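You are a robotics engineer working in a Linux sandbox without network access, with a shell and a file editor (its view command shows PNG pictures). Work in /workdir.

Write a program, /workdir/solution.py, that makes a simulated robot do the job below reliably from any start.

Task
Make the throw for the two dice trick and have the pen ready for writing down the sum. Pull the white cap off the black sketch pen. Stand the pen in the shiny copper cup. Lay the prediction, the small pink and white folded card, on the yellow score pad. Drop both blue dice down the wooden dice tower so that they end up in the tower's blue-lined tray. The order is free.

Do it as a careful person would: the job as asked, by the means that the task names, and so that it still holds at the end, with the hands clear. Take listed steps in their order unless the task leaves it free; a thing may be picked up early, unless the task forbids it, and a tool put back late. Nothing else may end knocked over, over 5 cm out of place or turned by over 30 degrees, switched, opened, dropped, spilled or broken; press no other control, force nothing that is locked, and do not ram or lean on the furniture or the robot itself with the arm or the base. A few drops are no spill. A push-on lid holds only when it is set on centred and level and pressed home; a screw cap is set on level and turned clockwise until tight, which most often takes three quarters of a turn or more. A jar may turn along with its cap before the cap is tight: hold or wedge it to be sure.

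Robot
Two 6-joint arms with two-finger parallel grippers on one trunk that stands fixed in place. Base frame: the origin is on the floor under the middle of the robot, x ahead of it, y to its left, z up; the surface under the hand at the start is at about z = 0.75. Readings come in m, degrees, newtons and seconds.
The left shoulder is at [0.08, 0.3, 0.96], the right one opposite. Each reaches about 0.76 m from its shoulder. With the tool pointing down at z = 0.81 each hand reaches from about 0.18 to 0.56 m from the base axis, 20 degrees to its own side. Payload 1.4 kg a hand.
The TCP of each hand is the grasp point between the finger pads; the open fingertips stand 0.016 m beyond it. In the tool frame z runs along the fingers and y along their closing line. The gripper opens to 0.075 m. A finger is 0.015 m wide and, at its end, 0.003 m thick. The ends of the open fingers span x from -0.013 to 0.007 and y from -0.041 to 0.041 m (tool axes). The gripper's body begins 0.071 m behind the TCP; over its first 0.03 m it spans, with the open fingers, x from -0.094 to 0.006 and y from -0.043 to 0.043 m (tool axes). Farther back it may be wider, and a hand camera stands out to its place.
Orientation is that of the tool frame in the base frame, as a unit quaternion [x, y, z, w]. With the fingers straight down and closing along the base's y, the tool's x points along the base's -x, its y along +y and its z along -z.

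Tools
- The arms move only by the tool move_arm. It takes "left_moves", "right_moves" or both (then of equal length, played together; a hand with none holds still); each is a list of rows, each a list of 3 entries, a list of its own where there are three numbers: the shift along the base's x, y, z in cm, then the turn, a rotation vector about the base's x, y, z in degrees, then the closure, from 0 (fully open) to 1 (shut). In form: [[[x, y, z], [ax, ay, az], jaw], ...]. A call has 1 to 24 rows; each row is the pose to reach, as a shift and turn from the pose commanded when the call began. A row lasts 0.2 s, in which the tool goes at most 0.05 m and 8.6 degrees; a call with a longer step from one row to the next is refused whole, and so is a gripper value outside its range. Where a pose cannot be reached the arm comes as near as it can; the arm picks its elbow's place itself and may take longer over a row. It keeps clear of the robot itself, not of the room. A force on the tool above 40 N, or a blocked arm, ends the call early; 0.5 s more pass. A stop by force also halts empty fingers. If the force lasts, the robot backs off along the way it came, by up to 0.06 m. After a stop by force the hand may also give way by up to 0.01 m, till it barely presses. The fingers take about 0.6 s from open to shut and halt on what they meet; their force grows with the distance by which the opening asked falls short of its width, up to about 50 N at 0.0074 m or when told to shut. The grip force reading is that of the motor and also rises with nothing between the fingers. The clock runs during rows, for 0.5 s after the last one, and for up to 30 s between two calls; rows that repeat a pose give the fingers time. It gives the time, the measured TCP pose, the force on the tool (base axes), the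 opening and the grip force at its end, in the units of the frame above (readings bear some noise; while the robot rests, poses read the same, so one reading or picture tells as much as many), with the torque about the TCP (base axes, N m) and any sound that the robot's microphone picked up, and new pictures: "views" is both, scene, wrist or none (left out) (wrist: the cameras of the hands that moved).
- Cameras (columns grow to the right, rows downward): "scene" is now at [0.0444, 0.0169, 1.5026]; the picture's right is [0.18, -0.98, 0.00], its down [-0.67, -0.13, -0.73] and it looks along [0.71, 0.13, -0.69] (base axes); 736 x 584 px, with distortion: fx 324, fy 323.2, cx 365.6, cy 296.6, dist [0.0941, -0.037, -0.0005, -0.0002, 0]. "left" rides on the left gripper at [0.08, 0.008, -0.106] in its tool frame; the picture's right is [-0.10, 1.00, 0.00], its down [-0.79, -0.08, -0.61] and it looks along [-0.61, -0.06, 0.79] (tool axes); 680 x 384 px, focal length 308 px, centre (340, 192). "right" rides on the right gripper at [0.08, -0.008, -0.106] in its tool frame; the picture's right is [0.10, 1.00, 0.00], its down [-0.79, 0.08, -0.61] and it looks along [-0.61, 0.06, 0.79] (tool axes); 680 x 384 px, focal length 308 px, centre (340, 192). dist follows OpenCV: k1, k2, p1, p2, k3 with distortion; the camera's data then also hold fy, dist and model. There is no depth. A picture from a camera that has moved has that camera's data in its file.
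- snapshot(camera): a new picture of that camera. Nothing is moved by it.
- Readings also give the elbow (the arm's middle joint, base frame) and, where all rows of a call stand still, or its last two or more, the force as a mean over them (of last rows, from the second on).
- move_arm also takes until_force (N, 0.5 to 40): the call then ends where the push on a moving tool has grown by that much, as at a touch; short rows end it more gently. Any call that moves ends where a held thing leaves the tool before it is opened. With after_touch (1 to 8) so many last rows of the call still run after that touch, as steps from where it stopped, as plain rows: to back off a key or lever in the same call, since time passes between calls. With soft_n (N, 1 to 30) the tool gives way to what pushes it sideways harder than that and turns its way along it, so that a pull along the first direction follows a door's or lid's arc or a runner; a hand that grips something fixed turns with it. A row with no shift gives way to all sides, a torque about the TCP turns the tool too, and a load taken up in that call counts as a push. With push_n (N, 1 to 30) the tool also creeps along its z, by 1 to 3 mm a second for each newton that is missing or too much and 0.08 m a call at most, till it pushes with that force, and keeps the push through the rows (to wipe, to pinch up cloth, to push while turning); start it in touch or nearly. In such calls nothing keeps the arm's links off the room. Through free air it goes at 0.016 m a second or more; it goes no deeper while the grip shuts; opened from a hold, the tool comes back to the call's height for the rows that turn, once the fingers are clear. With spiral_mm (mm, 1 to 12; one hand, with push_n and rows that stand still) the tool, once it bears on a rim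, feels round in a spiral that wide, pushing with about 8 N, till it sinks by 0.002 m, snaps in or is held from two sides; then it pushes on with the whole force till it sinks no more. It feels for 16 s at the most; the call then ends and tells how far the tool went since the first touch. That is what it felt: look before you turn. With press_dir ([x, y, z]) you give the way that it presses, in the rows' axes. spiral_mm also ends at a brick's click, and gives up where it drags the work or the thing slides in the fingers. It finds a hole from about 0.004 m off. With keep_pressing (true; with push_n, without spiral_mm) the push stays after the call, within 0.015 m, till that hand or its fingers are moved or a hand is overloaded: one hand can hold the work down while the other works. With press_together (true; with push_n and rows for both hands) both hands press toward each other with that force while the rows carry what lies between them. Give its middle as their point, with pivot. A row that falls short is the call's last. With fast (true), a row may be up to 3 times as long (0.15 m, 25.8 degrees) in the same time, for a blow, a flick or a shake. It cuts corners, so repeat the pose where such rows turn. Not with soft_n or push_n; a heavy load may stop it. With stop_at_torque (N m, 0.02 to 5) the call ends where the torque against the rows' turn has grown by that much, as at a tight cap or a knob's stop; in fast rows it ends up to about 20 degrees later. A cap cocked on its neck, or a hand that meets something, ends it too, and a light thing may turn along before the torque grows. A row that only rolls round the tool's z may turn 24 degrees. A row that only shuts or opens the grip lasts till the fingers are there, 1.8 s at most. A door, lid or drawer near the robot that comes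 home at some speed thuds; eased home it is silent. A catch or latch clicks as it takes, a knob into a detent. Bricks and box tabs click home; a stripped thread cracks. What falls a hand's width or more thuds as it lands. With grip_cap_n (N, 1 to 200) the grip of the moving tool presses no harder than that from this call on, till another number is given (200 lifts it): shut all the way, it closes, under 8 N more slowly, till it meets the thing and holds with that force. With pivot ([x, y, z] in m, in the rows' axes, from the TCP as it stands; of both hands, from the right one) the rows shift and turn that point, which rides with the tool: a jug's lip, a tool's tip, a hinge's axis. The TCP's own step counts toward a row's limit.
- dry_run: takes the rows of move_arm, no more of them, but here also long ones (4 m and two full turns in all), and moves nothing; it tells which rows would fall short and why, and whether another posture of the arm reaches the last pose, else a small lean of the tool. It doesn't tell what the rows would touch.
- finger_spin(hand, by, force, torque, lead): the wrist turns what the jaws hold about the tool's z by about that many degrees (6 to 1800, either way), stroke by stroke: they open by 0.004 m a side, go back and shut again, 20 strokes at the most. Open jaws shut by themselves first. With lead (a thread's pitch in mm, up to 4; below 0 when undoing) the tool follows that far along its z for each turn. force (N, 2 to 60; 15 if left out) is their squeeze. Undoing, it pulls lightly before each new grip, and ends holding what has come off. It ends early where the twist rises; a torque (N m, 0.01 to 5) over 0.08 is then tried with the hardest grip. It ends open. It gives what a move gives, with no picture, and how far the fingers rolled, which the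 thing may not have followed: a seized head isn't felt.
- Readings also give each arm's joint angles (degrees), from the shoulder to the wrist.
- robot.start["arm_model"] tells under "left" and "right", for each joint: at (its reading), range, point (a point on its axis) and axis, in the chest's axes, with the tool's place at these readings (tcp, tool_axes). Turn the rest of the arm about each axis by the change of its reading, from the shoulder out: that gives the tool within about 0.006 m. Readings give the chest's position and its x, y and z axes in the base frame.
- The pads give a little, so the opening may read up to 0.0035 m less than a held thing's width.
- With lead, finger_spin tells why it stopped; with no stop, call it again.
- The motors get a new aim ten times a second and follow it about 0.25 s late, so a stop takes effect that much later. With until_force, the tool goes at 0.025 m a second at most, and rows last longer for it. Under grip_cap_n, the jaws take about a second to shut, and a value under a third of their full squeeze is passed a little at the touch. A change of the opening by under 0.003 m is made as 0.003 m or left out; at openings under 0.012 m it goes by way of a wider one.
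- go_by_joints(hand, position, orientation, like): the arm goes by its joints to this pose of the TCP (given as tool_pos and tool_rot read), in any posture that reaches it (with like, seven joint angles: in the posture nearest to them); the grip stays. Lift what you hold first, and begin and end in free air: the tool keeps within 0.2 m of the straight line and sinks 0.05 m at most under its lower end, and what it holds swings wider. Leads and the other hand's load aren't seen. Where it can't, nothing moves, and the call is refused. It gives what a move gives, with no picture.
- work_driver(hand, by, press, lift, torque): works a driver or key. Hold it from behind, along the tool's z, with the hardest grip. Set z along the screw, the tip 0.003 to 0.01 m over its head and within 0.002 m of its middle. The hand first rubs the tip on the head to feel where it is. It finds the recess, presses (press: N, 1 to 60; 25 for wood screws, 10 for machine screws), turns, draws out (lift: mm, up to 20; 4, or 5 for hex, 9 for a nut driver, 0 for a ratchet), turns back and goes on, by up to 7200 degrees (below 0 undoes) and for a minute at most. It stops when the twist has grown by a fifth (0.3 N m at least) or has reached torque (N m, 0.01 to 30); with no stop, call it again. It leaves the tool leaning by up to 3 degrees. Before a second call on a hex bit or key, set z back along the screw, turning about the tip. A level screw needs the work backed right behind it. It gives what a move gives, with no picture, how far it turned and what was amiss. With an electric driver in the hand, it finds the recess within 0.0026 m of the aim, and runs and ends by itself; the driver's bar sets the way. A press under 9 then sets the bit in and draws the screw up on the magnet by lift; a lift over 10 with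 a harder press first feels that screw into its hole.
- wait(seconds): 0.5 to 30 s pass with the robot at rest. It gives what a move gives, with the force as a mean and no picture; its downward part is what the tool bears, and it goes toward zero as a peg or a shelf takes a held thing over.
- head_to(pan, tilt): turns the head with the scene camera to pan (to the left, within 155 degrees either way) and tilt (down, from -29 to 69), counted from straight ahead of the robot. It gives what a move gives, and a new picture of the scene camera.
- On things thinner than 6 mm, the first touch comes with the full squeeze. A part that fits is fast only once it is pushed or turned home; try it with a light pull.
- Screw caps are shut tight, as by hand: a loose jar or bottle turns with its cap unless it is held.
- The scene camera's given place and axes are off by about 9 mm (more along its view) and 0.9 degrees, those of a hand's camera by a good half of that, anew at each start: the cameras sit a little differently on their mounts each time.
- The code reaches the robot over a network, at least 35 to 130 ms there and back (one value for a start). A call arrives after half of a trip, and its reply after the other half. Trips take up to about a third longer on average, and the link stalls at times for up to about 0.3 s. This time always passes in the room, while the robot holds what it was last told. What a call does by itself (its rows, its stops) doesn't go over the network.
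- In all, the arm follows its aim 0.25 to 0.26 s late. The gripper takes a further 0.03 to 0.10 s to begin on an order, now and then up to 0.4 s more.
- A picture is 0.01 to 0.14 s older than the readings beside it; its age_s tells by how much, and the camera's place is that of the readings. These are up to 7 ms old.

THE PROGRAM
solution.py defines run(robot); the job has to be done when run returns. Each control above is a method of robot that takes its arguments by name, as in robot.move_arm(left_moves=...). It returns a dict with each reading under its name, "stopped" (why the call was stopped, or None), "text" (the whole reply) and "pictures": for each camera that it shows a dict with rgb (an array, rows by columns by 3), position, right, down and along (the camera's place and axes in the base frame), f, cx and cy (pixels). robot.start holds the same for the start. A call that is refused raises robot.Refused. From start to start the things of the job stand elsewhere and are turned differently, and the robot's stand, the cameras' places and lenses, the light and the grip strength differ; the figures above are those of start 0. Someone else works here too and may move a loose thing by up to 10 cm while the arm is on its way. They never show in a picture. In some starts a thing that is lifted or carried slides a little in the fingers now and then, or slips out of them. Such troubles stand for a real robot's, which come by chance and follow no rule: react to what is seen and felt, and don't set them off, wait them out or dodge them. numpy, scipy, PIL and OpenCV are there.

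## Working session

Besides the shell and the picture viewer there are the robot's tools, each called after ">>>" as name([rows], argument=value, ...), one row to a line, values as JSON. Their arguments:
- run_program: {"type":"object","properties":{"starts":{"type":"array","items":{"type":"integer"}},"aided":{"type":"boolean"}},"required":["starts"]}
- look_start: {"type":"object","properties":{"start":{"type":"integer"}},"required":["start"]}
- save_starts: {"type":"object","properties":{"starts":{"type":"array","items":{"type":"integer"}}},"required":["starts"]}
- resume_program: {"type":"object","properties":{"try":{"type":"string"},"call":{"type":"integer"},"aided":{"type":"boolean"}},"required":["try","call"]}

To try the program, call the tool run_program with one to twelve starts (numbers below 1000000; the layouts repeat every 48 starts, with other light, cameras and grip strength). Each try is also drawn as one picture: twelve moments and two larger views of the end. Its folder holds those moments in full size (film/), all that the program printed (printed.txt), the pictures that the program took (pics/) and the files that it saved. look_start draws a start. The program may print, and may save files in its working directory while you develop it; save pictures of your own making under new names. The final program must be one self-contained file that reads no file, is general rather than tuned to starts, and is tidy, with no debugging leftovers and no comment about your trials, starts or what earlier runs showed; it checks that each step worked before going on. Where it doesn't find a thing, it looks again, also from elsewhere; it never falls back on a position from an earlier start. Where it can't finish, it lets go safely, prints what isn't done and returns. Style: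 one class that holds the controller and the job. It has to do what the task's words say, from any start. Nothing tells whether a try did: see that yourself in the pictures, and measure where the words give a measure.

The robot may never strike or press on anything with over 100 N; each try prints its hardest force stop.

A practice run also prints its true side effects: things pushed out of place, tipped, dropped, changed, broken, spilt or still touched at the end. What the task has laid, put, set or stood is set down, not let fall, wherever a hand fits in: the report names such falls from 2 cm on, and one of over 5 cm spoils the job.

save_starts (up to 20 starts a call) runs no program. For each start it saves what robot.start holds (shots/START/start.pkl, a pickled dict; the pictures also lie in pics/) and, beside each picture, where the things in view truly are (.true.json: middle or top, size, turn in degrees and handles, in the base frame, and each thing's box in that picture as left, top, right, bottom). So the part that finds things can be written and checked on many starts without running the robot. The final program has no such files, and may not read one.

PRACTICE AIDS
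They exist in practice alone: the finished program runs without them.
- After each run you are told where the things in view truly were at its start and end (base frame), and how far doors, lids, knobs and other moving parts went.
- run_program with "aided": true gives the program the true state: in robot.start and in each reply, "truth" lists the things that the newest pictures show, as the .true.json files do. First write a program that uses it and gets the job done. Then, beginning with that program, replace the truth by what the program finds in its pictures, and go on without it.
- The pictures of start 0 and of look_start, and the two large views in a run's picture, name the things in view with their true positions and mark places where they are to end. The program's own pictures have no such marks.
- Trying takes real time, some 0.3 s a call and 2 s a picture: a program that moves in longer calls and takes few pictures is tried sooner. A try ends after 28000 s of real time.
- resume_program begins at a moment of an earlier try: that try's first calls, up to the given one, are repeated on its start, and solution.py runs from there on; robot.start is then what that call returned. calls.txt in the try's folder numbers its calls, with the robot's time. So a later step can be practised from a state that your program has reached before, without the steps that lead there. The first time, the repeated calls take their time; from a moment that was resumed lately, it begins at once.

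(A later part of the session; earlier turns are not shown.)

```bash
cd /workdir; cat src/d_things.py; cat dev/build.sh; cat dev/exp15.py; cat /tmp/p.py
```

```text
# ---------------------------------------------------------------------------- things

def block(half, low, high, middle=(0.0, 0.0)):
    return box((-half[0], -half[1], low), (half[0], half[1], high)) + [*middle, 0.0]


def rod(start, end, radius):
    """A round rod that lies along x."""
    return np.vstack([ring(radius, x, 8)[:, ::-1] for x in (start, end)]) + CAP_RADIUS * UP


HINGE = np.array([(-CARD_HALF[0], -CARD_HALF[1], 0.001), (CARD_HALF[0], -CARD_HALF[1], 0.001)])
CARD = [block(CARD_HALF, 0, 0.001),
        np.vstack([HINGE, HINGE + LEAF_LENGTH * rot_x(LEAF_SLOPE)[:, 1], HINGE + 0.026 * rot_x(45)[:, 1]])]
CUBE = block((DIE / 2, DIE / 2), 0, DIE)
THROW = CUBE + TRAY_FLOOR * UP
TOWER = [block((SHAFT_HALF, SHAFT_HALF), 0, SHAFT_HEIGHT, (0, SHAFT_MIDDLE)), block(TRAY_HALF, 0, TRAY_HEIGHT)]
OPEN_TOWER = [block((SHAFT_HALF, SHAFT_HALF), 0, BAFFLE_END[2], (0, SHAFT_MIDDLE)), TOWER[1]] + [
    block((SHAFT_HALF, 0.001), 0, SHAFT_HEIGHT - 0.004, (0, SHAFT_HALF - 0.003)) @ rot_z(turn) + [0, SHAFT_MIDDLE, 0]
    for turn in range(0, 360, 90)]
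LINING = block((TRAY_HALF[0] - TRAY_WALL, 0.07), 0.018, 0.018, (0, -0.055))
CUP = np.vstack([ring(CUP_FOOT, 0), ring(CUP_RIM, CUP_HEIGHT)])
PAD = block((PAD_HALF[0], PAD_HALF[1] + PAD_BINDING), 0, PAD_HEIGHT)
BARREL, PLUG = rod(0, PEN_LENGTH, PEN_RADIUS), rod(0, 0.005, PEN_RADIUS)
CAP = rod(-CAP_LENGTH / 2, CAP_LENGTH / 2, CAP_RADIUS)
CAP_ON = rod(BARREL_END, BARREL_END + CAP_LENGTH, CAP_RADIUS)
PEN = np.vstack([BARREL[:8], CAP_ON[8:]])

# body: its convex solids. parts: solids, colour and weight of what is matched in pictures. period: the turn
# after which it looks the same. mark: what stands out best. least: the likeness from which it counts as found.
Kind = namedtuple("Kind", "body parts period mark shade least")
KINDS = {
    "tower": Kind(TOWER, [(TOWER, "tower", 0.8), ([LINING], "lining", 0.2)], 360, TOWER[0], "wood", 0.45),
    "cup": Kind([CUP], [([ring(CUP_RIM, CUP_HEIGHT)], "copper", 1)], 0, block((0.03, 0.03), CUP_HEIGHT, CUP_HEIGHT),
                "copper", 0.5),
    "pad": Kind([PAD], [([block(PAD_HALF, 0, PAD_HEIGHT)], "white", 1)], 180, block((0.06, 0.06), 0, 0), "white", 0.65),
    "die": Kind([CUBE], [([CUBE], "blue", 1)], 90, block((DIE / 2, DIE / 2), DIE / 2, DIE / 2), "blue", 0.45),
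    "pen": Kind([PEN], [([PEN], "thin", 0.6), ([CAP_ON], "ivory", 0.4)], 360, PEN, "thin", 0.45),
    "barrel": Kind([BARREL], [([BARREL], "thin", 0.8), ([PLUG], "ivory", 0.2)], 360, BARREL, "thin", 0.45),
    "card": Kind(CARD, [(CARD, "pale", 1)], 360, block((0.017, 0.017), 0.01, 0.01), "pale", 0.58),
    "cap": Kind([CAP], [([CAP], "ivory", 1)], 180, CAP, "ivory", 0.55),
    "throw": Kind([THROW], [([THROW], "spotted", 1)], 90, block((DIE / 2, DIE / 2), DIE, DIE), "spotted", 0.2),
}
TARGETS, DICE = ("tower", "cup", "pad"), ("first die", "second die")


def kind_of(name):
    return KINDS[name.split()[-1]]


def body_of(name, place):
    return [placed(place, solid) for solid in kind_of(name).body]


def middle_of(name, place):
    return placed(place, kind_of(name).mark.mean(axis=0))


def bounds(name, place):
    """Blocks that cover a thing; the tower's mouth is left open."""
    if name == "cup":
        return [(placed(place, (share - 1 / 6) * CUP_HEIGHT * UP), place[1], CUP_HEIGHT / 6 * UP,
                 CUP_FOOT + share * (CUP_RIM - CUP_FOOT)) for share in (1 / 3, 2 / 3, 1)]
    return [(placed(place, (solid.min(axis=0) + solid.max(axis=0)) / 2), place[1], np.ptp(solid, axis=0) / 2, 0.0)
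            for solid in (OPEN_TOWER if name == "tower" else kind_of(name).body)]


def ground(view, name):
    """A channel of a view as it would be with nothing on the table."""
    if name not in view["grounds"]:
        bare = bare_table(view)
        small = [cv2.resize(image, None, fx=0.125, fy=0.125, interpolation=cv2.INTER_AREA)
                 for image in (view[name] * bare, bare)]
        total, weight = (cv2.GaussianBlur(image, (0, 0), 3) + 0.02 * cv2.GaussianBlur(image, (0, 0), 12) +
                         1e-4 * (image.mean() + 1e-3) for image in small)
        view["grounds"][name] = cv2.resize(total / weight, bare.shape[::-1])
    return view["grounds"][name]


def off_median(image):
    """How far each pixel, of values from -1 to 7, lies above the median of its neighbourhood."""
    small = cv2.resize(image, None, fx=0.5, fy=0.5, interpolation=cv2.INTER_AREA)
    median = cv2.medianBlur(np.uint8(np.clip(32 * small + 32.5, 0, 255)), 27)
    return image - cv2.resize(median.astype(np.float32) / 32 - 1, image.shape[::-1])


def colour(view, name):
    """How well each pixel has a named colour, from 0 to 1."""
    red, warm, light = view["red"], view["warm"], view["light"]
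    halo = disc(view["zoom"])

    def of(other):
        return colour(view, other)

    def excess(channel):
        return view[channel] - ground(view, channel)

    recipes = {
        "grey": lambda: ramp(red / ground(view, "red"), 0.85, 0.5) * ramp(red + warm, -0.6, -0.3),
        "gain": lambda: light / ground(view, "light"),
        "pale": lambda: cv2.erode(of("grey") * ramp(of("gain"), 0.5, 0.85), halo),
        "white": lambda: cv2.erode(of("grey") * ramp(of("gain"), 1.3, 1.9), halo),
        "dull": lambda: ramp(off_median(red), -0.08, -0.22),
        "thin": lambda: np.maximum(of("dull"), ramp(np.abs(off_median(np.log(light))), 0.25, 0.5)),
        "ivory": lambda: cv2.erode(ramp(off_median(np.log(light)), 0.25, 0.6) * ramp(red, 0.4, 0.25), halo),
        "lining": lambda: ramp(red + warm, 0.1, -0.3),
        "blue": lambda: cv2.morphologyEx(of("lining"), cv2.MORPH_CLOSE, np.ones((5, 5))),
        "pips": lambda: ramp(cv2.morphologyEx(np.log(light), cv2.MORPH_TOPHAT, disc(4)), 0.12, 0.3) * of("blue"),
        "spotted": lambda: cv2.erode(cv2.dilate(of("pips"), disc(6)), disc(3)),
        "copper": lambda: ramp(excess("red") + excess("warm"), 0.2, 0.55) * ramp(red, 0.4, 0.6),
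        "wood": lambda: ramp(excess("warm") - excess("red"), 0.1, 0.25) * ramp(red, 0.06, 0.14),
        "tower": lambda: np.maximum(of("wood"), ramp(red + warm, 0.3, 0.0) * ramp(of("gain"), 2, 1.5)),
    }
    if name not in view["colours"]:
        view["colours"][name] = recipes[name]().astype(np.float32)
    return view["colours"][name]


def evidence(view, solids, name, unsure=()):
    """A colour's vote and the share that can be seen, within the outlines of convex solids and round them."""
    outlines = [project(view, solid) for solid in solids]
    corners = np.vstack(outlines)
    band = int(np.clip(0.25 * np.sqrt(cv2.contourArea(cv2.convexHull(corners.astype(np.float32)))), 4, 18))
    low, high = corners.min(axis=0).astype(int) - band - 1, corners.max(axis=0).astype(int) + band + 2
    start, end = np.maximum(low, 0), np.minimum(high, view["valid"].shape[::-1])
    if (end <= start).any() or (high - low).max() > 1200:
        return np.zeros((2, 2))
    inside, around = np.zeros((2, *(high - low)[::-1]), np.uint8)
    for outline in outlines:
        hull = cv2.convexHull(np.rint((outline - low) * 16).astype(np.int32))
        cv2.fillConvexPoly(inside, hull, 255, cv2.LINE_AA, 4)
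        cv2.polylines(around, [hull], True, 255, 2 * band, cv2.LINE_AA, 4)
    around = cv2.subtract(around, inside)
    for solid in unsure:
        cv2.fillConvexPoly(around, cv2.convexHull(np.rint(project(view, solid) - low).astype(np.int32)), 0)
    window = np.s_[start[1]:end[1], start[0]:end[0]]
    crop = np.s_[start[1] - low[1]:end[1] - low[1], start[0] - low[0]:end[0] - low[0]]
    valid = view["valid"][window]
    vote = (colour(view, name)[window] - 0.5) * valid
    return np.array([[np.vdot(image, mask[crop].astype(np.float32)) / (cv2.sumElems(mask)[0] + 1)
                      for image in (vote, valid)] for mask in (inside, around)])


def telling_views(name, place, views):
    """The cup is known by its mouth, which has to be seen from above."""
    lines = [view["at"] - middle_of(name, place) for view in views] if name == "cup" else [UP] * len(views)
    return [view for view, line in zip(views, lines) if line[2] > 0.4 * length(line)]


def likeness(name, place, views, sharpness=2):
    """From 0 to 1: how well a thing's colours fill its outline and, with some `sharpness`, end at it."""
    unsure, total = body_of(name, place) if name == "cup" else [], 0.0
    for solids, shade, weight in kind_of(name).parts:
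        votes = np.zeros((2, 2))
        for view in telling_views(name, place, views):
            votes += evidence(view, [placed(place, solid) for solid in solids], shade, unsure)
        fill, spill = votes[:, 0] / np.maximum(votes[:, 1], 0.5)
        total += weight * (0.5 + fill) * (0.5 - spill) ** sharpness
    return total


def share_seen(name, place, views):
    shares = [evidence(view, body_of(name, place), "gain")[0, 1] for view in telling_views(name, place, views)]
    return max(shares, default=0.0)


def fit_place(name, views, middle, headings=None, level=TABLE):
    """The best likeness and place of a thing whose mark lies near a point."""
    kind = kind_of(name)
    size, centre = np.ptp(kind.mark, axis=0)[:2], kind.mark.mean(axis=0)
    steps = np.r_[size / 4, np.clip(12 * size.min() / size.max(), 3, 12) * (kind.period > 0)]

    def improve(place, steps, rounds):
        def varied(values):
            return chain(place, lying(centre + [*values[:2], 0] - rot_z(values[2]) @ centre, values[2], 0.0))

        quality, values = climb(lambda values: likeness(name, varied(values), views), np.zeros(3), steps, rounds)
        return quality, varied(values)

    headings = np.arange(0, max(kind.period, 1), 30) if headings is None else headings
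    rough = [improve(lying(middle - rot_z(heading) @ centre, heading, level), steps * [1, 1, 0], 2)
             for heading in headings]
    return max((improve(place, steps, 5) for _, place in sorted(rough, key=first)[-3:]), key=first)


def without_slide(name, place, last):
    """A rod with a hidden end seems to slide along itself; where it lies on its last line, that is taken back."""
    aside = placed(undo(last), middle_of(name, place))[1]
    turn = wrap(heading_of(place[1][:, 0]) - heading_of(last[1][:, 0]), 180)
    if abs(aside) > 0.01 or abs(turn) > 10:
        return place
    centre = kind_of(name).mark.mean(axis=0)
    return chain(last, lying(centre + [0, aside, 0] - rot_z(turn) @ centre, turn, 0.0))


def find(name, views, region, count=3):
    """Likenesses and places of what looks like a thing in a region of the map."""
    kind = kind_of(name)
    half = np.ptp(kind.mark, axis=0)[:2] / 2 / MAP_CELL
    reach = int(1.8 * half.max()) + 4
    grid = np.stack(np.mgrid[-reach:reach + 1, -reach:reach + 1], axis=-1)
    turns = [0] if half[0] == half[1] else np.arange(0, 180, 25 * half[1] / half[0] + 4)
    low, high = TABLE + kind.mark[:, 2].min(), TABLE + kind.mark[:, 2].max()
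    flat = np.mean([np.minimum(to_map(view, shade * view["valid"], low),
                               1 - to_map(view, (1 - shade) * view["valid"], high))
                    for view in views for shade in [colour(view, kind.shade)]], axis=0)
    answers = []
    for turn in turns:
        beyond = (np.abs(grid @ rot_z(turn)[:2, :2]) - half).max(axis=-1)
        inside, around = beyond < 0, (beyond > 1) & (beyond < 3 + 0.6 * half.min())
        answers.append(cv2.filter2D(flat, -1, (inside / inside.sum() - around / around.sum()).astype(np.float32)))
    best, found = np.max(answers, axis=0) * region, []
    while len(found) < count and best.max() > 0.12:
        cell = np.unravel_index(best.argmax(), best.shape)
        turn, middle = turns[np.argmax([answer[cell] for answer in answers])], map_points([cell])[0]
        headings = np.arange(turn, turn + kind.period, 180) if len(turns) > 1 else None
        found.append(fit_place(name, views, middle, headings))
        best[map_range(middle) < 0.008 + 1.4 * half.max() * MAP_CELL] = 0
    return found


# ---------------------------------------------------------------------------- grasps

def pinch(point, heading, tilt, floor=None, lean=0.0):
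    """The pose of the TCP, in a thing's frame, with the fingertips round a point and `floor` above its underside."""
    axes = rot_x(lean) @ tool_axes(heading, tilt)
    position = np.array(point, float) - axes @ (PINCH_IN_AIR if floor is None else PINCH)
    if floor is not None:
        position[2] = floor - (FINGERTIP @ axes.T)[:, 2].min()
    return position, axes


# Costs and grasps. The card is taken by the faces of its raised leaf, the pen with the fingertips on the table.
TILTS = (0, 15, 30, 42, 52)
DIE_GRASPS = [((wrap(heading, 90) / 20) ** 2 + tilt / 60, pinch((0, 0, DIE / 2), heading, tilt, 0.002))
              for heading in range(0, 360, 15) for tilt in TILTS if heading % 90 != 45]
CARD_GRASPS = [(abs(tilt) / 60 + cost, pinch((0, 0, 0.018), heading, tilt, floor, lean))
               for heading in (0, 180) for tilt in (-30, -15) + TILTS
               for cost, floor, lean in ((0, 0.007, 0), (4, 0.014, 0), (5, 0.01, 15), (5, 0.01, -15),
                                         (9, 0.013, 28), (9, 0.013, -28))]
PEN_GRASPS = [(tilt / 60 + 100 * abs(along - 0.06), pinch((along, 0, PEN_RADIUS), heading, tilt, -0.002))
              for along in (0.06, 0.025, 0.095) for heading in (0, 180) for tilt in TILTS]
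BUTT_GRASPS = [(abs(tilt - 40) / 20, pinch((0.024, 0, PEN_RADIUS), 0, tilt, -0.002)) for tilt in (35, 40, 48)]
CAP_GRASP = pinch((BARREL_END + 0.021, 0, CAP_RADIUS), 180, 52)
CAP_SEAT = np.array([BARREL_END + CAP_LENGTH / 2, 0.0, 0.0]), np.eye(3)
TIP_GRASP = pinch((BARREL_END - 0.012, 0, CAP_RADIUS), 180, 55)
NO_LOAD = np.zeros((0, 4))
OPENINGS = {"die": 0.05, "card": 0.048, "pen": 0.036, "barrel": 0.036, "cap": 0.03}
HELD_WIDTHS = {"die": (0.012, 0.027), "card": (0.004, 0.014), "pen": (0.003, 0.011), "barrel": (0.003, 0.011),
               "cap": (0.004, 0.013)}
DROP_OPENING = 0.03
RAKE_TIP = np.array([0.012, 0.0, -0.005])
STROKES = (0.07, 0.04, 0.025)
PULLS = (0.07, 0.1)


def opening_for(name):
    return OPENINGS[name.split()[-1]]


def load_spheres(name, grasp):
    """Spheres that mark out a held thing, in the tool frame."""
    points = np.vstack(kind_of(name).body)
    corners = box(points.min(axis=0), points.max(axis=0))
    centres = placed(undo(grasp), np.vstack([corners, (corners + corners.mean(axis=0)) / 2]))
    return np.c_[centres, np.full(len(centres), 0.001)]


def hardship(hand, pose, clearance, rise):
    """How awkward it is to come down onto a pose; infinite where it can't be done."""
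    postures = []
    for step in {0.0, rise}:
        postures.append(solve(hand, *raised(pose, step)))
        if postures[-1] is None:
            return np.inf
    gap, slack = min(map(clearance, postures)), np.minimum(postures - JOINT_LOW, JOINT_HIGH - postures).min()
    return np.inf if gap < 0.002 else 3 * ramp(gap, 0.025, 0.0) ** 2 + ramp(slack, 15, 0)
#!/bin/bash
# usage: build.sh [extra dev files]; concatenates the sources
cd /workdir; cat src/[a-y]_*.py > /tmp/core.py
if [ $# -eq 0 ]; then cat /tmp/core.py src/z_run.py > solution.py; else cat /tmp/core.py dev/rec.py "$@" > solution.py; fi
python3 -m py_compile solution.py
import contextlib
ROOF=np.array([0,-.09,.074]);PALM=np.array([-.03,0,-.045])
def plan_guard(self,hand):
    options=[]
    for x,y,rise,swing,roll in product(np.linspace(-.045,.045,7),np.linspace(-.045,.03,6),(0,.005),range(-45,46,15),(90,-90)):
        point=placed(self.places['tower'],ROOF+[x,y,rise])
        axes=tool_axes(bearing_from(hand,point)+swing,75,roll)
        options.append((100*np.hypot(x,y)+300*rise+abs(swing)/60,(point-axes@PALM,axes)))
    return self.easiest(hand,options,self.clearance_test(hand,DROP_OPENING,NO_LOAD,spare=-.001),.04)
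_bounds = bounds
def bounds(name, place):
    if name != 'tower' or not TRAY_MODE: return _bounds(name, place)
    B = lambda c, h: (placed(place, np.array(c)), place[1], np.array(h), 0.0)
    M = SHAFT_MIDDLE
    tray = [B((.054, 0, .012), (.0, .135, .014)), B((-.054, 0, .012), (.0, .135, .014)), B((0, -.133, .012), (.054, .0, .014))]
    return [B((0, M, .115), (.044, .044, .113))] + tray
TRAY_MODE = False
GR = [((wrap(h, 90) / 25) ** 2 + t / 60, pinch((0, 0, DIE / 2), h, t, 0.006)) for h in range(0, 360, 15) for t in (0, 20, 38, 52) if h % 90 != 45]
def run(robot):
    raw = robot; d = DiceTrick(robot); F = open('drops.txt', 'w'); rng = np.random.default_rng(start_no() + SEED); h = 'right'; g = 'left'
    def tower(r):
        T = [t for t in r['truth'] if 'tower' in t['name']][0]; return lying(T['centre'], T['yaw'])
    dice = lambda r: [(placed(undo(tower(r)), np.array(t['centre'])), t['yaw']) for t in r.get('truth', []) if 'blue die' in t['name']]
    S = dict(n=0, bad=[], dr=[], away=None)
    def fast(goal_pose, last=None, h=h):
        way = d.route(h, solve(h, *goal_pose), .25) or d.route(h, solve(h, *goal_pose), .05)
        if way is None: raise RuntimeError('no way')
        d.follow(h, way + ([] if last is None else [inverse(h, *last)]))
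    def drop():
        c = CONDS[rng.integers(len(CONDS))]; guard = c[3]
        pose = d.plan_drop(h)[1]
        pose = pose[0] + d.places['tower'][1] @ np.array(c[:3]) / 1e3, pose[1]
        fast(raised(pose, .05), last=pose)
        at = max(dice(d.reading), key=lambda p: p[0][2])[0]
        if at[2] < .19: raise RuntimeError('lost')
        T1 = tower(d.reading); info = {}
        if guard:
            cost, gp = plan_guard(d, g); d.closure[g] = .6
            fast(raised(gp, .03), h=g); d.glide(g, gp, settle=True)
            info = dict(cost=round(cost, 1), err=((d.pose(g)[0] - gp[0]) * 1e3).round().tolist(), F=d.reading[g + '_force'], palm=(placed(chain(undo(d.places['tower']), d.pose(g)), PALM) * 1e3).round().tolist())
            if S['n'] == 0: d.look(g, False); d.look_ahead(); d.reading = raw.head_to(pan=0, tilt=55)
        old = [p for p, _ in dice(d.reading) if p[2] < .15]
        del d.held[h]; d.closure[h] = .68
        p, a = forward(h, d.aim[h]); d.send(h, [inverse(h, p + .002*UP, a)]); r = d.reading; tr = []
        for i in range(1):
            new = sorted(dice(r), key=lambda q: -min([length(q[0]-o) for o in old] + [9]))
            if new: tr.append((new[0][0]*1e3).round().astype(int).tolist())
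            if len(tr) > 2 and tr[-1][2] < 30 and length(np.subtract(tr[-1], tr[-2])) < 8: break
        d.closure[h] = .57; d.glide(h, raised(pose, .05), 1)
        mid = max(dice(d.reading), key=lambda q: min([length(q[0]-o) for o in old] + [9]))
        if guard:
            back = next(p for s in (.2, .17, .14, .1) for p in [drawn_back(raised(gp, .12), s)] if solve(g, *p) is not None)
            d.follow(g, [inverse(g, *raised(gp, .04)), solve(g, *back)])
        end = max(dice(d.reading), key=lambda q: min([length(q[0]-o) for o in old] + [9]))
        F.write(json.dumps(dict(cond=c, at=(at*1e3).round().tolist(), tr=tr, mid=(mid[0]*1e3).round().tolist(), end=(end[0]*1e3).round().tolist(), old=[(o*1e3).round().tolist() for o in old], push=round(length(tower(d.reading)[0] - T1[0]) * 1e3), **info)) + '\n'); F.flush()
        S['n'] += 1
    def take(q):
        global TRAY_MODE
        loc = (np.r_[q[0][:2], q[0][2] - .009], rot_z(q[1]) @ tower(d.reading)[1].T)
        if not -.003 < loc[0][2] < .01 or sum(length(q[0]-b) < .005 for b in S['bad']) > 0: return False
        p = chain(d.places['tower'], loc)
        TRAY_MODE = True; OPENINGS['die'] = 0.032
        try:
            cl = d.clearance_test(h, .032, NO_LOAD, low=True, partner=True)
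            pose = d.easiest(h, [(c, chain(p, g)) for c, g in GR], cl, .05)[1]
            if pose is None: return False
            d.closure[h] = .57; fast(raised(pose, .05), last=raised(pose, .02))
            S['bad'].append(q[0]); d.close_on(h, 'first die', pose); S['bad'].pop()
            d.held[h] = 'first die', chain(undo(p), pose); d.glide(h, raised(pose, .05), 1)
        finally: TRAY_MODE = False
        drop(); return True
    def drag(q):
        global TRAY_MODE
        inside = abs(q[0][0]) < .05 and abs(q[0][1]) < .13
        if q[0][2] < 0 or sum(length(q[0]-b) < .005 for b in S['dr']) > 1: return False
        S['dr'].append(q[0]); top = q[0] + [0, 0, .009 - .004]
        if inside: way = np.array([0, -.055, top[2]]) - top
        else: way = np.array([np.sign(top[0]) * (abs(top[0]) > .05), -1. * (top[1] < -.13), 0]); way = way * .03
        if length(way) < .005: return False
        way *= min(1, .04 / length(way)); T = d.places['tower']; a = placed(T, top - .002 * way / length(way)); v = T[1] @ way
        TRAY_MODE = True
        try:
            cl = d.clearance_test(h, 0., NO_LOAD, low=True, spare=-.003, partner=True); opts = []
            for hd, t in product(range(-120, 121, 20), (0, 15, 30, 45)):
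                ax = tool_axes(hd, t); p = a - ax @ FINGERTIP.mean(axis=0), ax
                opts.append((t/30 + hardship(h, (p[0] + v, ax), cl, .04), p))
            pose = d.easiest(h, opts, cl, .04)[1]
            if pose is None: return False
            d.closure[h] = 1.; fast(raised(pose, .05), last=raised(pose, .02))
            for st in (pose, (pose[0] + v, pose[1]), raised((pose[0] + v, pose[1]), .05)): d.glide(h, st, .3 if st is pose else .5)
        finally: TRAY_MODE = False
        F.write('drag\n'); return True
    def go():
        Q = sorted(dice(d.reading), key=lambda q: abs(q[0][0]) * 2 + abs(q[0][1] + .06))
        if S['n'] == 1: Q = Q[::-1]
        if any(take(q) for q in Q): return
        if np.abs(d.joints(g) - PARKED).max() > 8: return d.park(g)
        if not any(drag(q) for q in Q): S['stop'] = 1
    try:
        d.prepare(); d.survey()
        for name in DICE: d.places.pop(name, None)
        d.inspect('tower'); d.go_to_see(h, placed(d.places['tower'], LINING.mean(axis=0))); d.watch(h, 'tower'); d.park(h); d.park('left')
        d.reading = raw.head_to(pan=0, tilt=55); T0 = tower(d.reading); P0 = d.places['tower']
        t0 = d.reading['time']
        F.write(f"lat {(raw.wait(seconds=.5)['time'] - t0 - .5) / 21:.3f}\n")
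        for step in range(NMAX * 2):
            d.places['tower'] = chain(P0, chain(undo(T0), tower(d.reading)))
            with contextlib.redirect_stdout(F):
                if not d.attempt(go): d.held = {}; d.recover()
            d.past_setbacks[0] += d.setbacks; d.setbacks = 0
            if d.past_setbacks[0] > 20 or S.get('stop') or S['n'] >= NMAX: break
            F.flush()
    except Exception: print(traceback.format_exc()[-400:])
    print(S['n'], 'drops'); raw.head_to(pan=150, tilt=-25)
CONDS=[(0,0,0,1)];SEED=0;NMAX=45
```

```bash
cd /workdir; cat src/c_vision.py; cat dev/exp8.py dev/rec.py; cat dev/ed.py; cat dev/lg.sh
```

```text
# ---------------------------------------------------------------------------- pictures

def ramp(values, low, high):
    return np.clip((values - low) / (high - low), 0, 1)


def disc(radius):
    return cv2.getStructuringElement(cv2.MORPH_ELLIPSE, (2 * radius + 1,) * 2)


def make_view(picture, zoom=1):
    """A picture without lens distortion, split into log colour ratios and brightness."""
    lens = np.array([[picture["f"], 0, picture["cx"]], [0, picture.get("fy", picture["f"]), picture["cy"]], [0, 0, 1]])
    rgb = np.asarray(picture["rgb"], np.float32)
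    zoomed = np.diag([zoom, zoom, 1.0]) @ lens
    if zoom != 1 or "dist" in picture:
        size = (rgb.shape[1] * zoom, rgb.shape[0] * zoom)
        maps = cv2.initUndistortRectifyMap(lens, np.array(picture.get("dist", [0.0] * 5), float), None, zoomed,
                                           size, cv2.CV_32FC1)
        rgb = cv2.remap(rgb, *maps, cv2.INTER_LINEAR)
    smooth = cv2.GaussianBlur(rgb, (0, 0), 0.9) + 4
    return {"lens": zoomed, "red": np.log(smooth[..., 0] / smooth[..., 1]), "light": smooth[..., 1].copy(),
            "warm": np.log(smooth[..., 1] / smooth[..., 2]), "colours": {}, "grounds": {}, "zoom": zoom,
            "valid": np.ones(rgb.shape[:2], np.float32), "at": np.array(picture["position"], float),
            "axes": np.array([picture["right"], picture["down"], picture["along"]], float)}


def project(view, points):
    seen = (points - view["at"]) @ view["axes"].T @ view["lens"].T
    return seen[..., :2] / np.maximum(seen[..., 2:], 0.005)


def sight_lines(view, pixels):
    """Directions, in the camera's own axes, through pixels."""
    return np.c_[pixels, np.ones(len(pixels))] @ np.linalg.inv(view["lens"]).T


def onto_level(at, directions, height):
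    return at + directions * (height - at[2]) / np.minimum(directions[:, 2:], -1e-3)


def map_points(cells):
    return np.c_[MAP_CORNER + MAP_CELL * np.asarray(cells, float), np.full(len(cells), TABLE)]


def map_range(point):
    """The distance of each cell of the map from a point."""
    rows, columns = np.ogrid[:MAP_SHAPE[0], :MAP_SHAPE[1]]
    row, column = (point[:2] - MAP_CORNER) / MAP_CELL
    return np.hypot(rows - row, columns - column) * MAP_CELL


def map_distance(taken):
    """The distance of each cell of the map from the nearest one that is taken."""
    return cv2.distanceTransform(np.uint8(~taken), cv2.DIST_L2, 5).clip(0, 500) * MAP_CELL


def map_cells(points):
    cells = np.rint((np.atleast_2d(points)[:, :2] - MAP_CORNER) / MAP_CELL).astype(int)
    return tuple(np.clip(cells, 0, np.array(MAP_SHAPE) - 1).T)


def to_map(view, image, height=TABLE):
    """An image laid flat on a level plane: rows run along x, columns along y."""
    plane = np.array([[0, MAP_CELL, MAP_CORNER[0]], [MAP_CELL, 0, MAP_CORNER[1]], [0, 0, height]])
    plane[:, 2] -= view["at"]
    warp = view["lens"] @ view["axes"] @ plane
    flat = cv2.warpPerspective(image, warp, MAP_SHAPE[::-1], flags=cv2.INTER_LINEAR | cv2.WARP_INVERSE_MAP)
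    rows, columns = np.ogrid[:MAP_SHAPE[0], :MAP_SHAPE[1]]
    return flat * (warp[2, 0] * columns + warp[2, 1] * rows + warp[2, 2] > 0.02)


def paint(image, view, solids, value, margin=0):
    """Draws the outlines of convex solids, filled, into an image."""
    for solid in solids:
        ahead = solid[(solid - view["at"]) @ view["axes"][2] > 0.01]
        if len(ahead):
            hull = cv2.convexHull(np.clip(project(view, ahead), -4000, 4000).astype(np.int32))
            cv2.fillConvexPoly(image, hull, value)
            cv2.polylines(image, [hull], True, value, 2 * margin + 1)
    return image


def bare_table(view):
    red, warm = view["red"], view["warm"]
    bare = (red > 0.24) & (red + warm < 1.3) & (warm > -0.3) & (warm < np.minimum(1.2 * red - 0.1, 0.45))
    return bare.astype(np.float32) * view["valid"]


def table_points(view):
    """Points all over the table top: the convex hull of the largest stretch of its colour."""
    bare = cv2.morphologyEx(bare_table(view).astype(np.uint8), cv2.MORPH_OPEN, np.ones((13, 13)))
    outline = max(cv2.findContours(bare, cv2.RETR_EXTERNAL, cv2.CHAIN_APPROX_SIMPLE)[0], key=cv2.contourArea)
    inside = cv2.fillConvexPoly(np.zeros_like(bare), cv2.convexHull(outline), 1)
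    pixels = np.argwhere(inside[::6, ::6])[:, ::-1] * 6
    return onto_level(view["at"], sight_lines(view, pixels) @ view["axes"], TABLE)


def table_pattern(view, farthest=2.0):
    """The table top's mottling on the map, with even contrast, and where it is known."""
    known = to_map(view, cv2.erode(bare_table(view), np.ones((9, 9)))) > 0.99
    known = (known & (map_range(view["at"]) < farthest)).astype(np.float32)
    red = to_map(view, view["red"]).astype(np.float32)

    def local_mean(image, size):
        return cv2.GaussianBlur(image * known, (0, 0), size) / (cv2.GaussianBlur(known, (0, 0), size) + 1e-3)

    detail = local_mean(red, 1.2) - local_mean(red, 4.5)
    return np.clip(detail / (local_mean(np.abs(detail), 8) + 0.003), -2.5, 2.5) * known, known


def match_patches(seen, reference, reach, most=70, half=14):
    """Map cells of patches of one table pattern, and where they lie in another."""
    (pattern, known), (target, target_known) = seen, reference
    size, border = 2 * half + 1, half + reach
    usable = (cv2.blur(known, (size, size)) > 0.7) & (cv2.blur(target_known, (size, size)) > 0.5)
    target = np.pad(target, border)
    cells = np.argwhere(usable[half:-half:6, half:-half:6]) * 6 + half
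    sources, found = [], []
    for row, column in cells[np.random.default_rng(0).permutation(len(cells))[:most]]:
        fit = cv2.matchTemplate(target[row:row + 2 * border + 1, column:column + 2 * border + 1],
                                pattern[row - half:row + half + 1, column - half:column + half + 1],
                                cv2.TM_CCOEFF_NORMED)
        i, j = np.unravel_index(fit.argmax(), fit.shape)
        if fit[i, j] > 0.4 and 0 < min(i, j) and max(i, j) < 2 * reach:
            peak = [(a - c) / (2 * min(a - 2 * b + c, -1e-6)) for a, b, c in (fit[i - 1:i + 2, j], fit[i, j - 1:j + 2])]
            sources.append((row, column))
            found.append((row + i - reach + peak[0], column + j - reach + peak[1]))
    return np.array(sources, float), np.array(found, float)


def agreeing_matches(sources, found, tolerance):
    """Only the matches that one view of a plane explains."""
    if len(sources) < 10:
        return [], []
    _, agree = cv2.findHomography(sources, found, cv2.RANSAC, tolerance)
    agree = np.zeros(len(sources), bool) if agree is None else agree.ravel() > 0
    if agree.sum() < max(10, 0.3 * len(sources)):
        return [], []
    return map_points(sources[agree]), map_points(found[agree])


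def climb(score, start, steps, rounds=4):
    """Pattern search for a high score; returns the score and its place."""
    best, steps = np.array(start, float), np.array(steps, float)
    top, tried = score(best), set()
    moves = [move for move in product(*[(1, -1, 0) if step else (0,) for step in steps]) if 0 < np.abs(move).sum() < 3]
    for _ in range(rounds):
        for _ in range(12):
            before = top
            for move in moves:
                trial = best + move * steps
                if (key := tuple(trial.round(7))) not in tried and (value := score(trial)) > top:
                    top, best = value, trial
                tried.add(key)
            if top == before:
                break
        steps = steps / 2
    return top, best


def sample(image, pixels):
    pixels = np.asarray(pixels, np.float32).reshape(-1, 1, 2)
    return cv2.remap(image, pixels, None, cv2.INTER_LINEAR, borderMode=cv2.BORDER_REPLICATE)[:, 0]


def camera_shift(views, mount):
    """How far a hand's camera sits from its given place, by the open fingers' outline, and how clear that is."""
    corners = np.array([(6, 21.3, -45), (6, 7.3, -10), (6, 5.4, 0), (6, 3.4, 12), (6, 1.5, 15.5), (2, 0, 15.3),
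                        (-4, 0, 14), (-15, 0, 4), (-29, 0, -9.5)]) / 1000 + [0, FULL_OPENING / 2, 0]
    stations = np.linspace(0, len(corners) - 1, 57)
    outline = np.stack([np.interp(stations, np.arange(len(corners)), corners[:, k]) for k in range(3)], axis=1)
    images = [np.dstack([view["red"], view["warm"], 0.3 * np.log(view["light"])]) for view in views]

    def contrast(shift, gap):
        steps = []
        for side in (1, -1):
            edge = project({"at": mount[0] + shift, "axes": mount[1], "lens": views[0]["lens"]}, outline * [1, side, 1])
            along = np.gradient(edge, axis=0)
            outward = gap * along[:, ::-1] * [-1, 1] / np.linalg.norm(along, axis=1, keepdims=True)
            steps += [sample(image, edge + outward) - sample(image, edge - outward) for image in images]
        return np.tanh(np.linalg.norm(steps, axis=-1) / 0.35).mean()

    grid = np.array(list(product(range(-5, 6), range(-5, 6), range(-4, 5)))) * [0.0025, 0.0025, 0.006] @ mount[1]
    shift = max(grid, key=lambda s: contrast(s, 5.0))
    axes = mount[1] * [[1], [1], [3]]
    for gap, step in ((4.0, 0.001), (1.8, 0.0005)):
        quality, more = climb(lambda s: contrast(shift + s @ axes, gap), np.zeros(3), [step] * 3)
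        shift = shift + more @ axes
    return shift, quality
def run(robot):
    robot = Rec(robot); LOGF = open('dev.txt', 'w')
    d = DiceTrick(robot); instrument(d, robot, LOGF)
    try:
        d.run()
        LOGF.write('FINAL LOOKS\n')
        for n, p, t in (('tower', LINING.mean(axis=0), d.count_dice), ('pad', PAD_HEIGHT*UP, d.share_covered), ('cup', CUP_HEIGHT*UP, d.standing_likeness)):
            d.confirm(n, p, None, lambda v: v is not None and t(v))
        for h in HANDS: d.park(h)
    except Exception:
        LOGF.write(traceback.format_exc()); print(traceback.format_exc()[-300:])
    finally:
        robot.save(); LOGF.close()


import pickle, sys, time, json, traceback
np.set_printoptions(precision=4, suppress=True, linewidth=200)
class Rec:
    """dev: records all calls"""
    def __init__(s, robot):
        s._r = robot; s.wall = []; s.start = robot.start; s.Refused = robot.Refused; s.log = [('start', {}, robot.start)]
    def __getattr__(s, n):
        f = getattr(s._r, n)
        def g(**k):
            t0 = time.time()
            try: r = f(**k)
            except s._r.Refused as e:
                s.log.append((n, k, {'refused': str(e)})); raise
            s.log.append((n, k, r)); s.wall.append((t0, time.time())); return r
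        return g
    def save(s): pickle.dump(s.wall, open('wall.pkl', 'wb')); pickle.dump(s.log, open('log.pkl', 'wb')); pickle.dump(s.__dict__.get('views'), open('views.pkl', 'wb'))
def start_no():
    import os
    return int(os.getcwd().split('start')[-1].split('_')[0])
def instrument(d, robot, F):
    """dev: traces methods, and keeps the calibrated views"""
    import functools
    depth = [0]; robot.views = []
    def short(x):
        if isinstance(x, dict) and 'lens' in x: return f"view{x.get('call')}" + ''
        if isinstance(x, tuple) and len(x) == 2 and isinstance(x[1], np.ndarray) and x[1].shape == (3, 3):
            z = x[1][:, 2]
            return f"{(x[0]*1e3).round().astype(int).tolist()}" + (f"h{heading_of(x[1][:, 0]):.0f}" if z[2] > .99 else f"h{heading_of(x[1][:, 1])-90:.0f}t{np.degrees(np.arccos(np.clip(-z[2], -1, 1))):.0f}")
        if isinstance(x, (list, tuple)): return '[' + ','.join(map(short, x)) + ']' if len(x) < 4 else f'[{len(x)}]'
        if isinstance(x, np.ndarray): return str(x.round(3).tolist())
        if isinstance(x, float): return f'{x:.4g}'
        return '' if callable(x) or isinstance(x, range) else str(x)
    def wrapm(n):
        f = getattr(d, n)
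        @functools.wraps(f)
        def g(*a, **k):
            c0 = len(robot.log); t0 = time.process_time(); depth[0] += 1
            if n in BIG: F.write(' '*depth[0] + f"> {n} {' '.join(map(short, a))} #{c0}\n")
            try: r = f(*a, **k)
            finally: depth[0] -= 1
            ex = ''
            if n in ('hand_view', 'look_ahead') and r:
                r['call'] = len(robot.log)-1 if d.reading is not robot.start else 0
                robot.views.append(dict(call=r['call'], cam=a[0] if a else 'scene', at=r['at'], axes=r['axes'], valid=np.packbits(r['valid'] > 0), places=dict(d.places), held=dict(d.held), poses={h: d.pose(h) for h in HANDS}))
                if n == 'look_ahead': return r
                ex = f"play {d.play[a[0]].round(1).tolist()}"
            if n == 'locate': ex = (short(d.places[a[0]]) if a[0] in d.places else '-') + (f" q={likeness(a[0], d.places[a[0]], d.without_others(a[0], a[1])):.2f}" if a[0] in d.places and a[1] else '')
            if n in ('glide', 'travel'): ex = f"err {((d.pose(a[0])[0]-a[1][0])*1e3).round(1).tolist()} F {d.reading[a[0]+'_force']}"
            if n not in BIG: F.write(' '*depth[0] + f" {n} {' '.join(map(short, a))} -> {short(r) if r is not None else ''} {ex} #{len(robot.log)-1} {time.process_time()-t0:.1f}s\n"); F.flush()
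            return r
        setattr(d, n, g)
    BIG = [n for n in 'survey inspect pick_up close_on release set_down shift bring_to rake throw_die lay_card stand_pen pull_cap take_from_right clear_up need find_pen'.split() if hasattr(d, n)]
    att = d.attempt
    def attempt(action):
        def g():
            try: action()
            except Exception as e: F.write(f'TROUBLE {e} #{len(robot.log)-1}\n'); raise
        return att(g)
    d.attempt = attempt
    for n in BIG + [n for n in 'hand_view look_ahead locate glide travel grip plan_pick plan_meeting count_dice refit_held share_covered standing_likeness'.split() if hasattr(d, n)]: wrapm(n)
    d.parts = {k: tuple(getattr(d, f.__name__) for f in v) for k, v in d.parts.items()}
def sub(f,a,b,n=1):
    s=open(f).read(); assert s.count(a)>=1,(f,a); open(f,'w').write(s.replace(a,b,n))
def swap(f,a,b,new):
    s=open(f).read();i=s.index(a);j=s.index(b,i+1) if b else len(s);open(f,'w').write(s[:i]+new+s[j:])
A,B,C,D,E,F,G=['/workdir/src/'+x for x in 'a_head.py b_geom.py c_vision.py d_things.py e_core.py f_motion.py g_skills.py'.split()]
#!/bin/bash
# usage: lg.sh run from_pattern [n] ; the trace without the surveys' details
f=$(ls -d /workdir/runs/$1*/dev.txt | head -1)
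awk -v p="$2" 'index($0,p){on=1} on' $f | awk '/> survey/{s=1; print; next} s&&/^  (locate|glide|travel)/{next} {s=0; print}' | grep -v "plan_pick.*#[0-9]* 0.[0-9]s$" | sed 's/ play .*\] #/ #/; s/ [0-9.]*s$//' | cut -c1-140 | head -${3:-80}
```

```bash
cd /workdir; cat dev/mock.py; cat dev/t_shield3.py
```

```text
"""usage: mock.py seed0 seed1 [mode] ; kinematic mock with stubbed vision. mode: m=moves, s=slips, v=verbose"""
exec(open('/workdir/dev/t_find.py').read().split("if __name__")[0])
exec(open('/workdir/dev/rec.py').read())
import io,contextlib
START=pickle.load(open('/workdir/shots/1/start.pkl','rb'))
WID={'die':.017,'card':.008,'pen':.0067,'barrel':.0067,'cap':.0086}
class Mock:
    class Refused(Exception): pass
    def __init__(s,layout,rng,mode):
        s.start=START;s.rng=rng;s.mode=mode;s.t=0;s.log=[0];s.hits=Counter();s.notes=[]
        s.q={h:np.delete(np.array(START[h+'_joint angles'],float),2) for h in HANDS};s.cmd={h:forward(h,s.q[h]) for h in HANDS}
        s.w={h:.075 for h in HANDS};s.P={k:tplaces(layout,k)[0] for k in('tower','cup','pad','pen','card')}
        s.P['a die'],s.P['b die']=tplaces(layout,'die');s.H={};s.got=Counter();s.moves=2*('m' in mode);s.slips=1*('s' in mode)
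    def reading(s,stopped=None):
        r={'stopped':stopped,'text':'','pictures':START['pictures'],'time':s.t};s.log.append(0)
        for h in HANDS: r[h+'_joint angles']=np.insert(s.q[h],2,0);r[h+'_width']=s.w[h];r[h+'_force']=0
        return r
    def wait(s,seconds): s.t+=seconds;return s.reading()
    def land(s,h):
        n,g=s.H.pop(h);p=chain(forward(h,s.q[h]),undo(g))
        if any(m==n for m,_ in s.H.values()): return
        m=middle_of(n,p);k=n.split()[-1]
        if k=='die' and m[2]>.955 and abs(placed(undo(s.P['tower']),m)[:2]-[0,SHAFT_MIDDLE]).max()<.035: s.got['tower']+=1
        elif k=='card' and length((m-s.P['pad'][0])[:2])<.04: s.got['pad']+=1
        elif k=='barrel' and p[1][2,0]>.8 and length((m-s.P['cup'][0])[:2])<.03: s.got['cup']+=1
        else:
            if p[0][2]>.77: s.notes.append(f'fall {n} {p[0][2]-.75:.2f}')
            hd=heading_of(p[1][:,0]);q=lying(m-rot_z(hd)@kind_of(n).mark.mean(0),hd);s.P[n]=q
            if p[0][2]>.79: s.displace(n,.03,.1)
    def displace(s,n,a,b):
        for _ in range(200):
            old=s.P[n];m=middle_of(n,old)+s.rng.uniform(a,b)*rot_z(s.rng.uniform(0,360))[:,0];hd=heading_of(old[1][:,0])+s.rng.uniform(-35,35)
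            q=lying(m-rot_z(hd)@kind_of(n).mark.mean(0),hd);pts=np.vstack(body_of(n,q)+[middle_of(n,q)[None]])
            if .3<m[0] and range_from(nearer_hand(m),m)<.72 and abs(m[1])<.47 and all(solid_distance(so,pts).min()>.015 for o in s.P if o!=n for so in bounds(o,s.P[o])):
                s.P[n]=q;s.notes.append(f'moved {n} {m[:2].round(2)}');return
    def move_arm(s,left_moves=None,right_moves=None,views=None):
        h='left' if left_moves else 'right';rows=left_moves or right_moves;p0,a0=s.cmd[h];assert 0<len(rows)<=24
        prev=s.cmd[h];s.t+=.5
        for sh,tu,j in rows:
            c=(p0+np.array(sh)/100,rot_vector(np.array(tu,float))@a0);s.t+=.2
            if length(c[0]-prev[0])>.05 or length(turn_between(prev[1],c[1]))>8.6: raise s.Refused('step')
            prev=s.cmd[h]=c;aim=inverse(h,*c)
            if aim is None: s.hits['unreach']+=1;continue
            before=forward(h,s.q[h]);s.q[h]=np.clip(s.q[h],aim-JOINT_FRICTION,aim+JOINT_FRICTION);pose=forward(h,s.q[h])
            tip=placed(pose,PINCH);want=.075*(1-j)
            if want>.02 and h in s.H: s.land(h)
            if j==1 and s.w[h]>.02:
                held={n:chain(forward(o,s.q[o]),undo(g)) for o,(n,g) in s.H.items()}
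                for n,p in {**s.P,**held}.items():
                    if n.split()[-1] in WID and min(solid_distance(so,tip[None])[0] for so in bounds(n,p))<.006:
                        s.P.pop(n,None);g=chain(undo(p),pose)
                        if n=='pen' and n in held: s.H['right']=('barrel',s.H['right'][1]);n,g='cap',chain(undo(CAP_SEAT),g)
                        s.H[h]=(n,g);break
            s.w[h]=WID[s.H[h][0].split()[-1]] if h in s.H else want
            sp=arm_spheres(h,s.q[h],hand_spheres(s.w[h],s.d.mount(h)));o=HANDS[h=='left']
            for n,p in list(s.P.items()):
                gap=min((solid_distance(so,sp[:,:3])-sp[:,3]).min() for so in bounds(n,p))
                if n.endswith('die') and j==1 and h not in s.H and gap<.004: s.P[n]=(p[0]+(pose[0]-before[0])*[1,1,0],p[1])
                elif gap<-.002 and not(n=='card' and s.w[h]>.02): s.hits[f"{n}#{len(s.log)}"]+=1
                if s.moves and n!='tower' and length(tip-middle_of(n,p))<.09 and pose[0][2]<before[0][2]-.003 and s.rng.random()<.05 and length((tip-middle_of(n,p))[:2])<.06: s.moves-=1;s.displace(n,.07,.1)
            so=arm_spheres(o,s.q[o],hand_spheres(s.w[o],s.d.mount(o)))
            if (cdist(sp[:,:3],so[:,:3])-sp[:,3:]-so[:,3]).min()<0: s.hits['partner']+=1
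            if (sp[:,2]-sp[:,3]).min()<.742: s.hits['table']+=1
            if s.slips and h in s.H and pose[0][2]>.79 and s.rng.random()<.008: s.slips-=1;s.land(h);s.w[h]=0;return s.reading('left the tool')
        return s.reading()
class Stub(DiceTrick):
    def prepare(s):
        s.robot.d=s
        for h in HANDS: s.drive(h,[solve(h,np.array([0.27,0.3*SIDE[h],0.93]),tool_axes(0)),PARKED])
        s.clutter=np.zeros(MAP_SHAPE,bool);s.room=None
    def look(s,h,calibrate=True): s.send(h,[s.aim[h]]*2);return {}
    def look_ahead(s): return {}
    def truth(s,n):
        P=s.robot.P
        if n in DICE:
            c=[p for k,p in P.items() if k.endswith('die') and not any(o in DICE and o!=n and length(q[0]-p[0])<.012 for o,q in s.places.items())]
            return min(c,key=lambda p:length(p[0]-s.places[n][0]) if n in s.places else 0,default=None)
        return P.get(n) or (P.get('pen') if n=='barrel' else None)
    def without_others(s,n,v): return []
    def locate(s,n,views,turns=0):
        p=s.truth(n)
        if p is not None: s.places[n]=(p[0]+s.robot.rng.normal(0,.0007,3)*[1,1,0],p[1])
        return p is not None
    def is_faint(s,n,v,sharpness,least): return True
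    def anchor(s,h): pass
    def survey(s):
        for h in HANDS: s.park(h)
        s.places={}
        for n in("tower","cup","pad",*DICE,*(["pen"] if s.capped else ["barrel","cap"]),"card"): s.locate(n,[])
        taken=np.zeros(MAP_SHAPE,bool);P=map_points(np.argwhere(~taken))+0.001*UP
        for so in s.obstacles(): taken|=(solid_distance(so,P)<0.002).reshape(MAP_SHAPE)
        taken|=((P[:,0]<.27)|(P[:,0]>.85)|(abs(P[:,1])>.5)).reshape(MAP_SHAPE);s.room=map_distance(taken);return {}
    def count_dice(s,v): return s.robot.got['tower']
    def share_covered(s,v): return s.robot.got['pad']
    def standing_likeness(s,v): return s.robot.got['cup']
    def refit_held(s,*a,**k): pass
def fit_place(n,v,m,h): return 0,M.P.get('pen') or lying(m,0)
def likeness(*a): return float('pen' in M.P)
if __name__=='__main__':
  mode=(sys.argv+[''])[3]
  for seed in range(int(sys.argv[1]),int(sys.argv[2])):
    M=Mock(seed%20,np.random.default_rng(seed),mode);d=Stub(M);out=io.StringIO()
    if 'v' in mode: instrument(d,M,sys.stdout)
    with contextlib.redirect_stdout(out): d.run()
    ok=[M.got[k] for k in('tower','pad','cup')]==[2,1,1];S=Counter(l[9:] for l in out.getvalue().splitlines() if l.startswith('Setb'))
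    if not ok or M.hits or 'q' not in mode: print(seed,'ok' if ok else 'FAIL',f'{M.t:.0f}s',dict(M.hits) or '',dict(S) or '',*M.notes,flush=True)
import sys
A3=sys.argv[1:];sys.argv=['x','[]','l'];sys.path.insert(0,'/workdir/dev');exec(open('/workdir/dev/t_shield.py').read().split("if __name__=='__main__':\n  rng")[0])
ROOF=np.array([0,-.09,.074]);PALM=np.array([-.03,0,-.045])
def plan_guard(self,hand):
    options=[]
    for x,y,rise,swing,tilt,roll in product(np.linspace(-.045,.045,7),np.linspace(-.135,.03,12),(-.018,-.009,0,.005),range(-45,46,15),(75,88),(90,-90)):
        point=placed(self.places['tower'],ROOF+[x,y,rise])
        axes=tool_axes(bearing_from(hand,point)+swing,tilt,roll)
        options.append((100*np.hypot(1.5*x,y)+150*rise+abs(swing)/60+(tilt-75)/10,(point-axes@PALM,axes)))
    return self.easiest(hand,options,self.clearance_test(hand,DROP_OPENING,NO_LOAD,spare=-.001),.04)
for lay in eval(A3[0]):
    M,d=setup(lay if isinstance(lay,int) else 8)
    if not isinstance(lay,int): d.places['tower']=lying(np.array(lay[:2])/1e3,lay[2])
    T=d.places['tower']
    for n in DICE: d.places.pop(n)
    for h in HANDS:
        drop=d.plan_drop(HANDS[h=='left'])[0]
        if not np.isfinite(drop): continue
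        t0=time.time();c,p=plan_guard(d,h);t0=time.time()-t0
        if p is None: print(lay,h,'none',round(t0,1));continue
        q=chain(undo(T),p);v=verify(q,.03)
        print(lay,h,f'drop {drop:.1f} guard {c:.1f} {t0:.1f}s',(placed(q,PALM)*1e3).round(),round(heading_of(q[1][:,2])),round(np.degrees(np.arccos(-q[1][2,2]))),round(q[1][2,1]),v,(v@[.15,.2,.25,.4]).round(2),flush=True)
```

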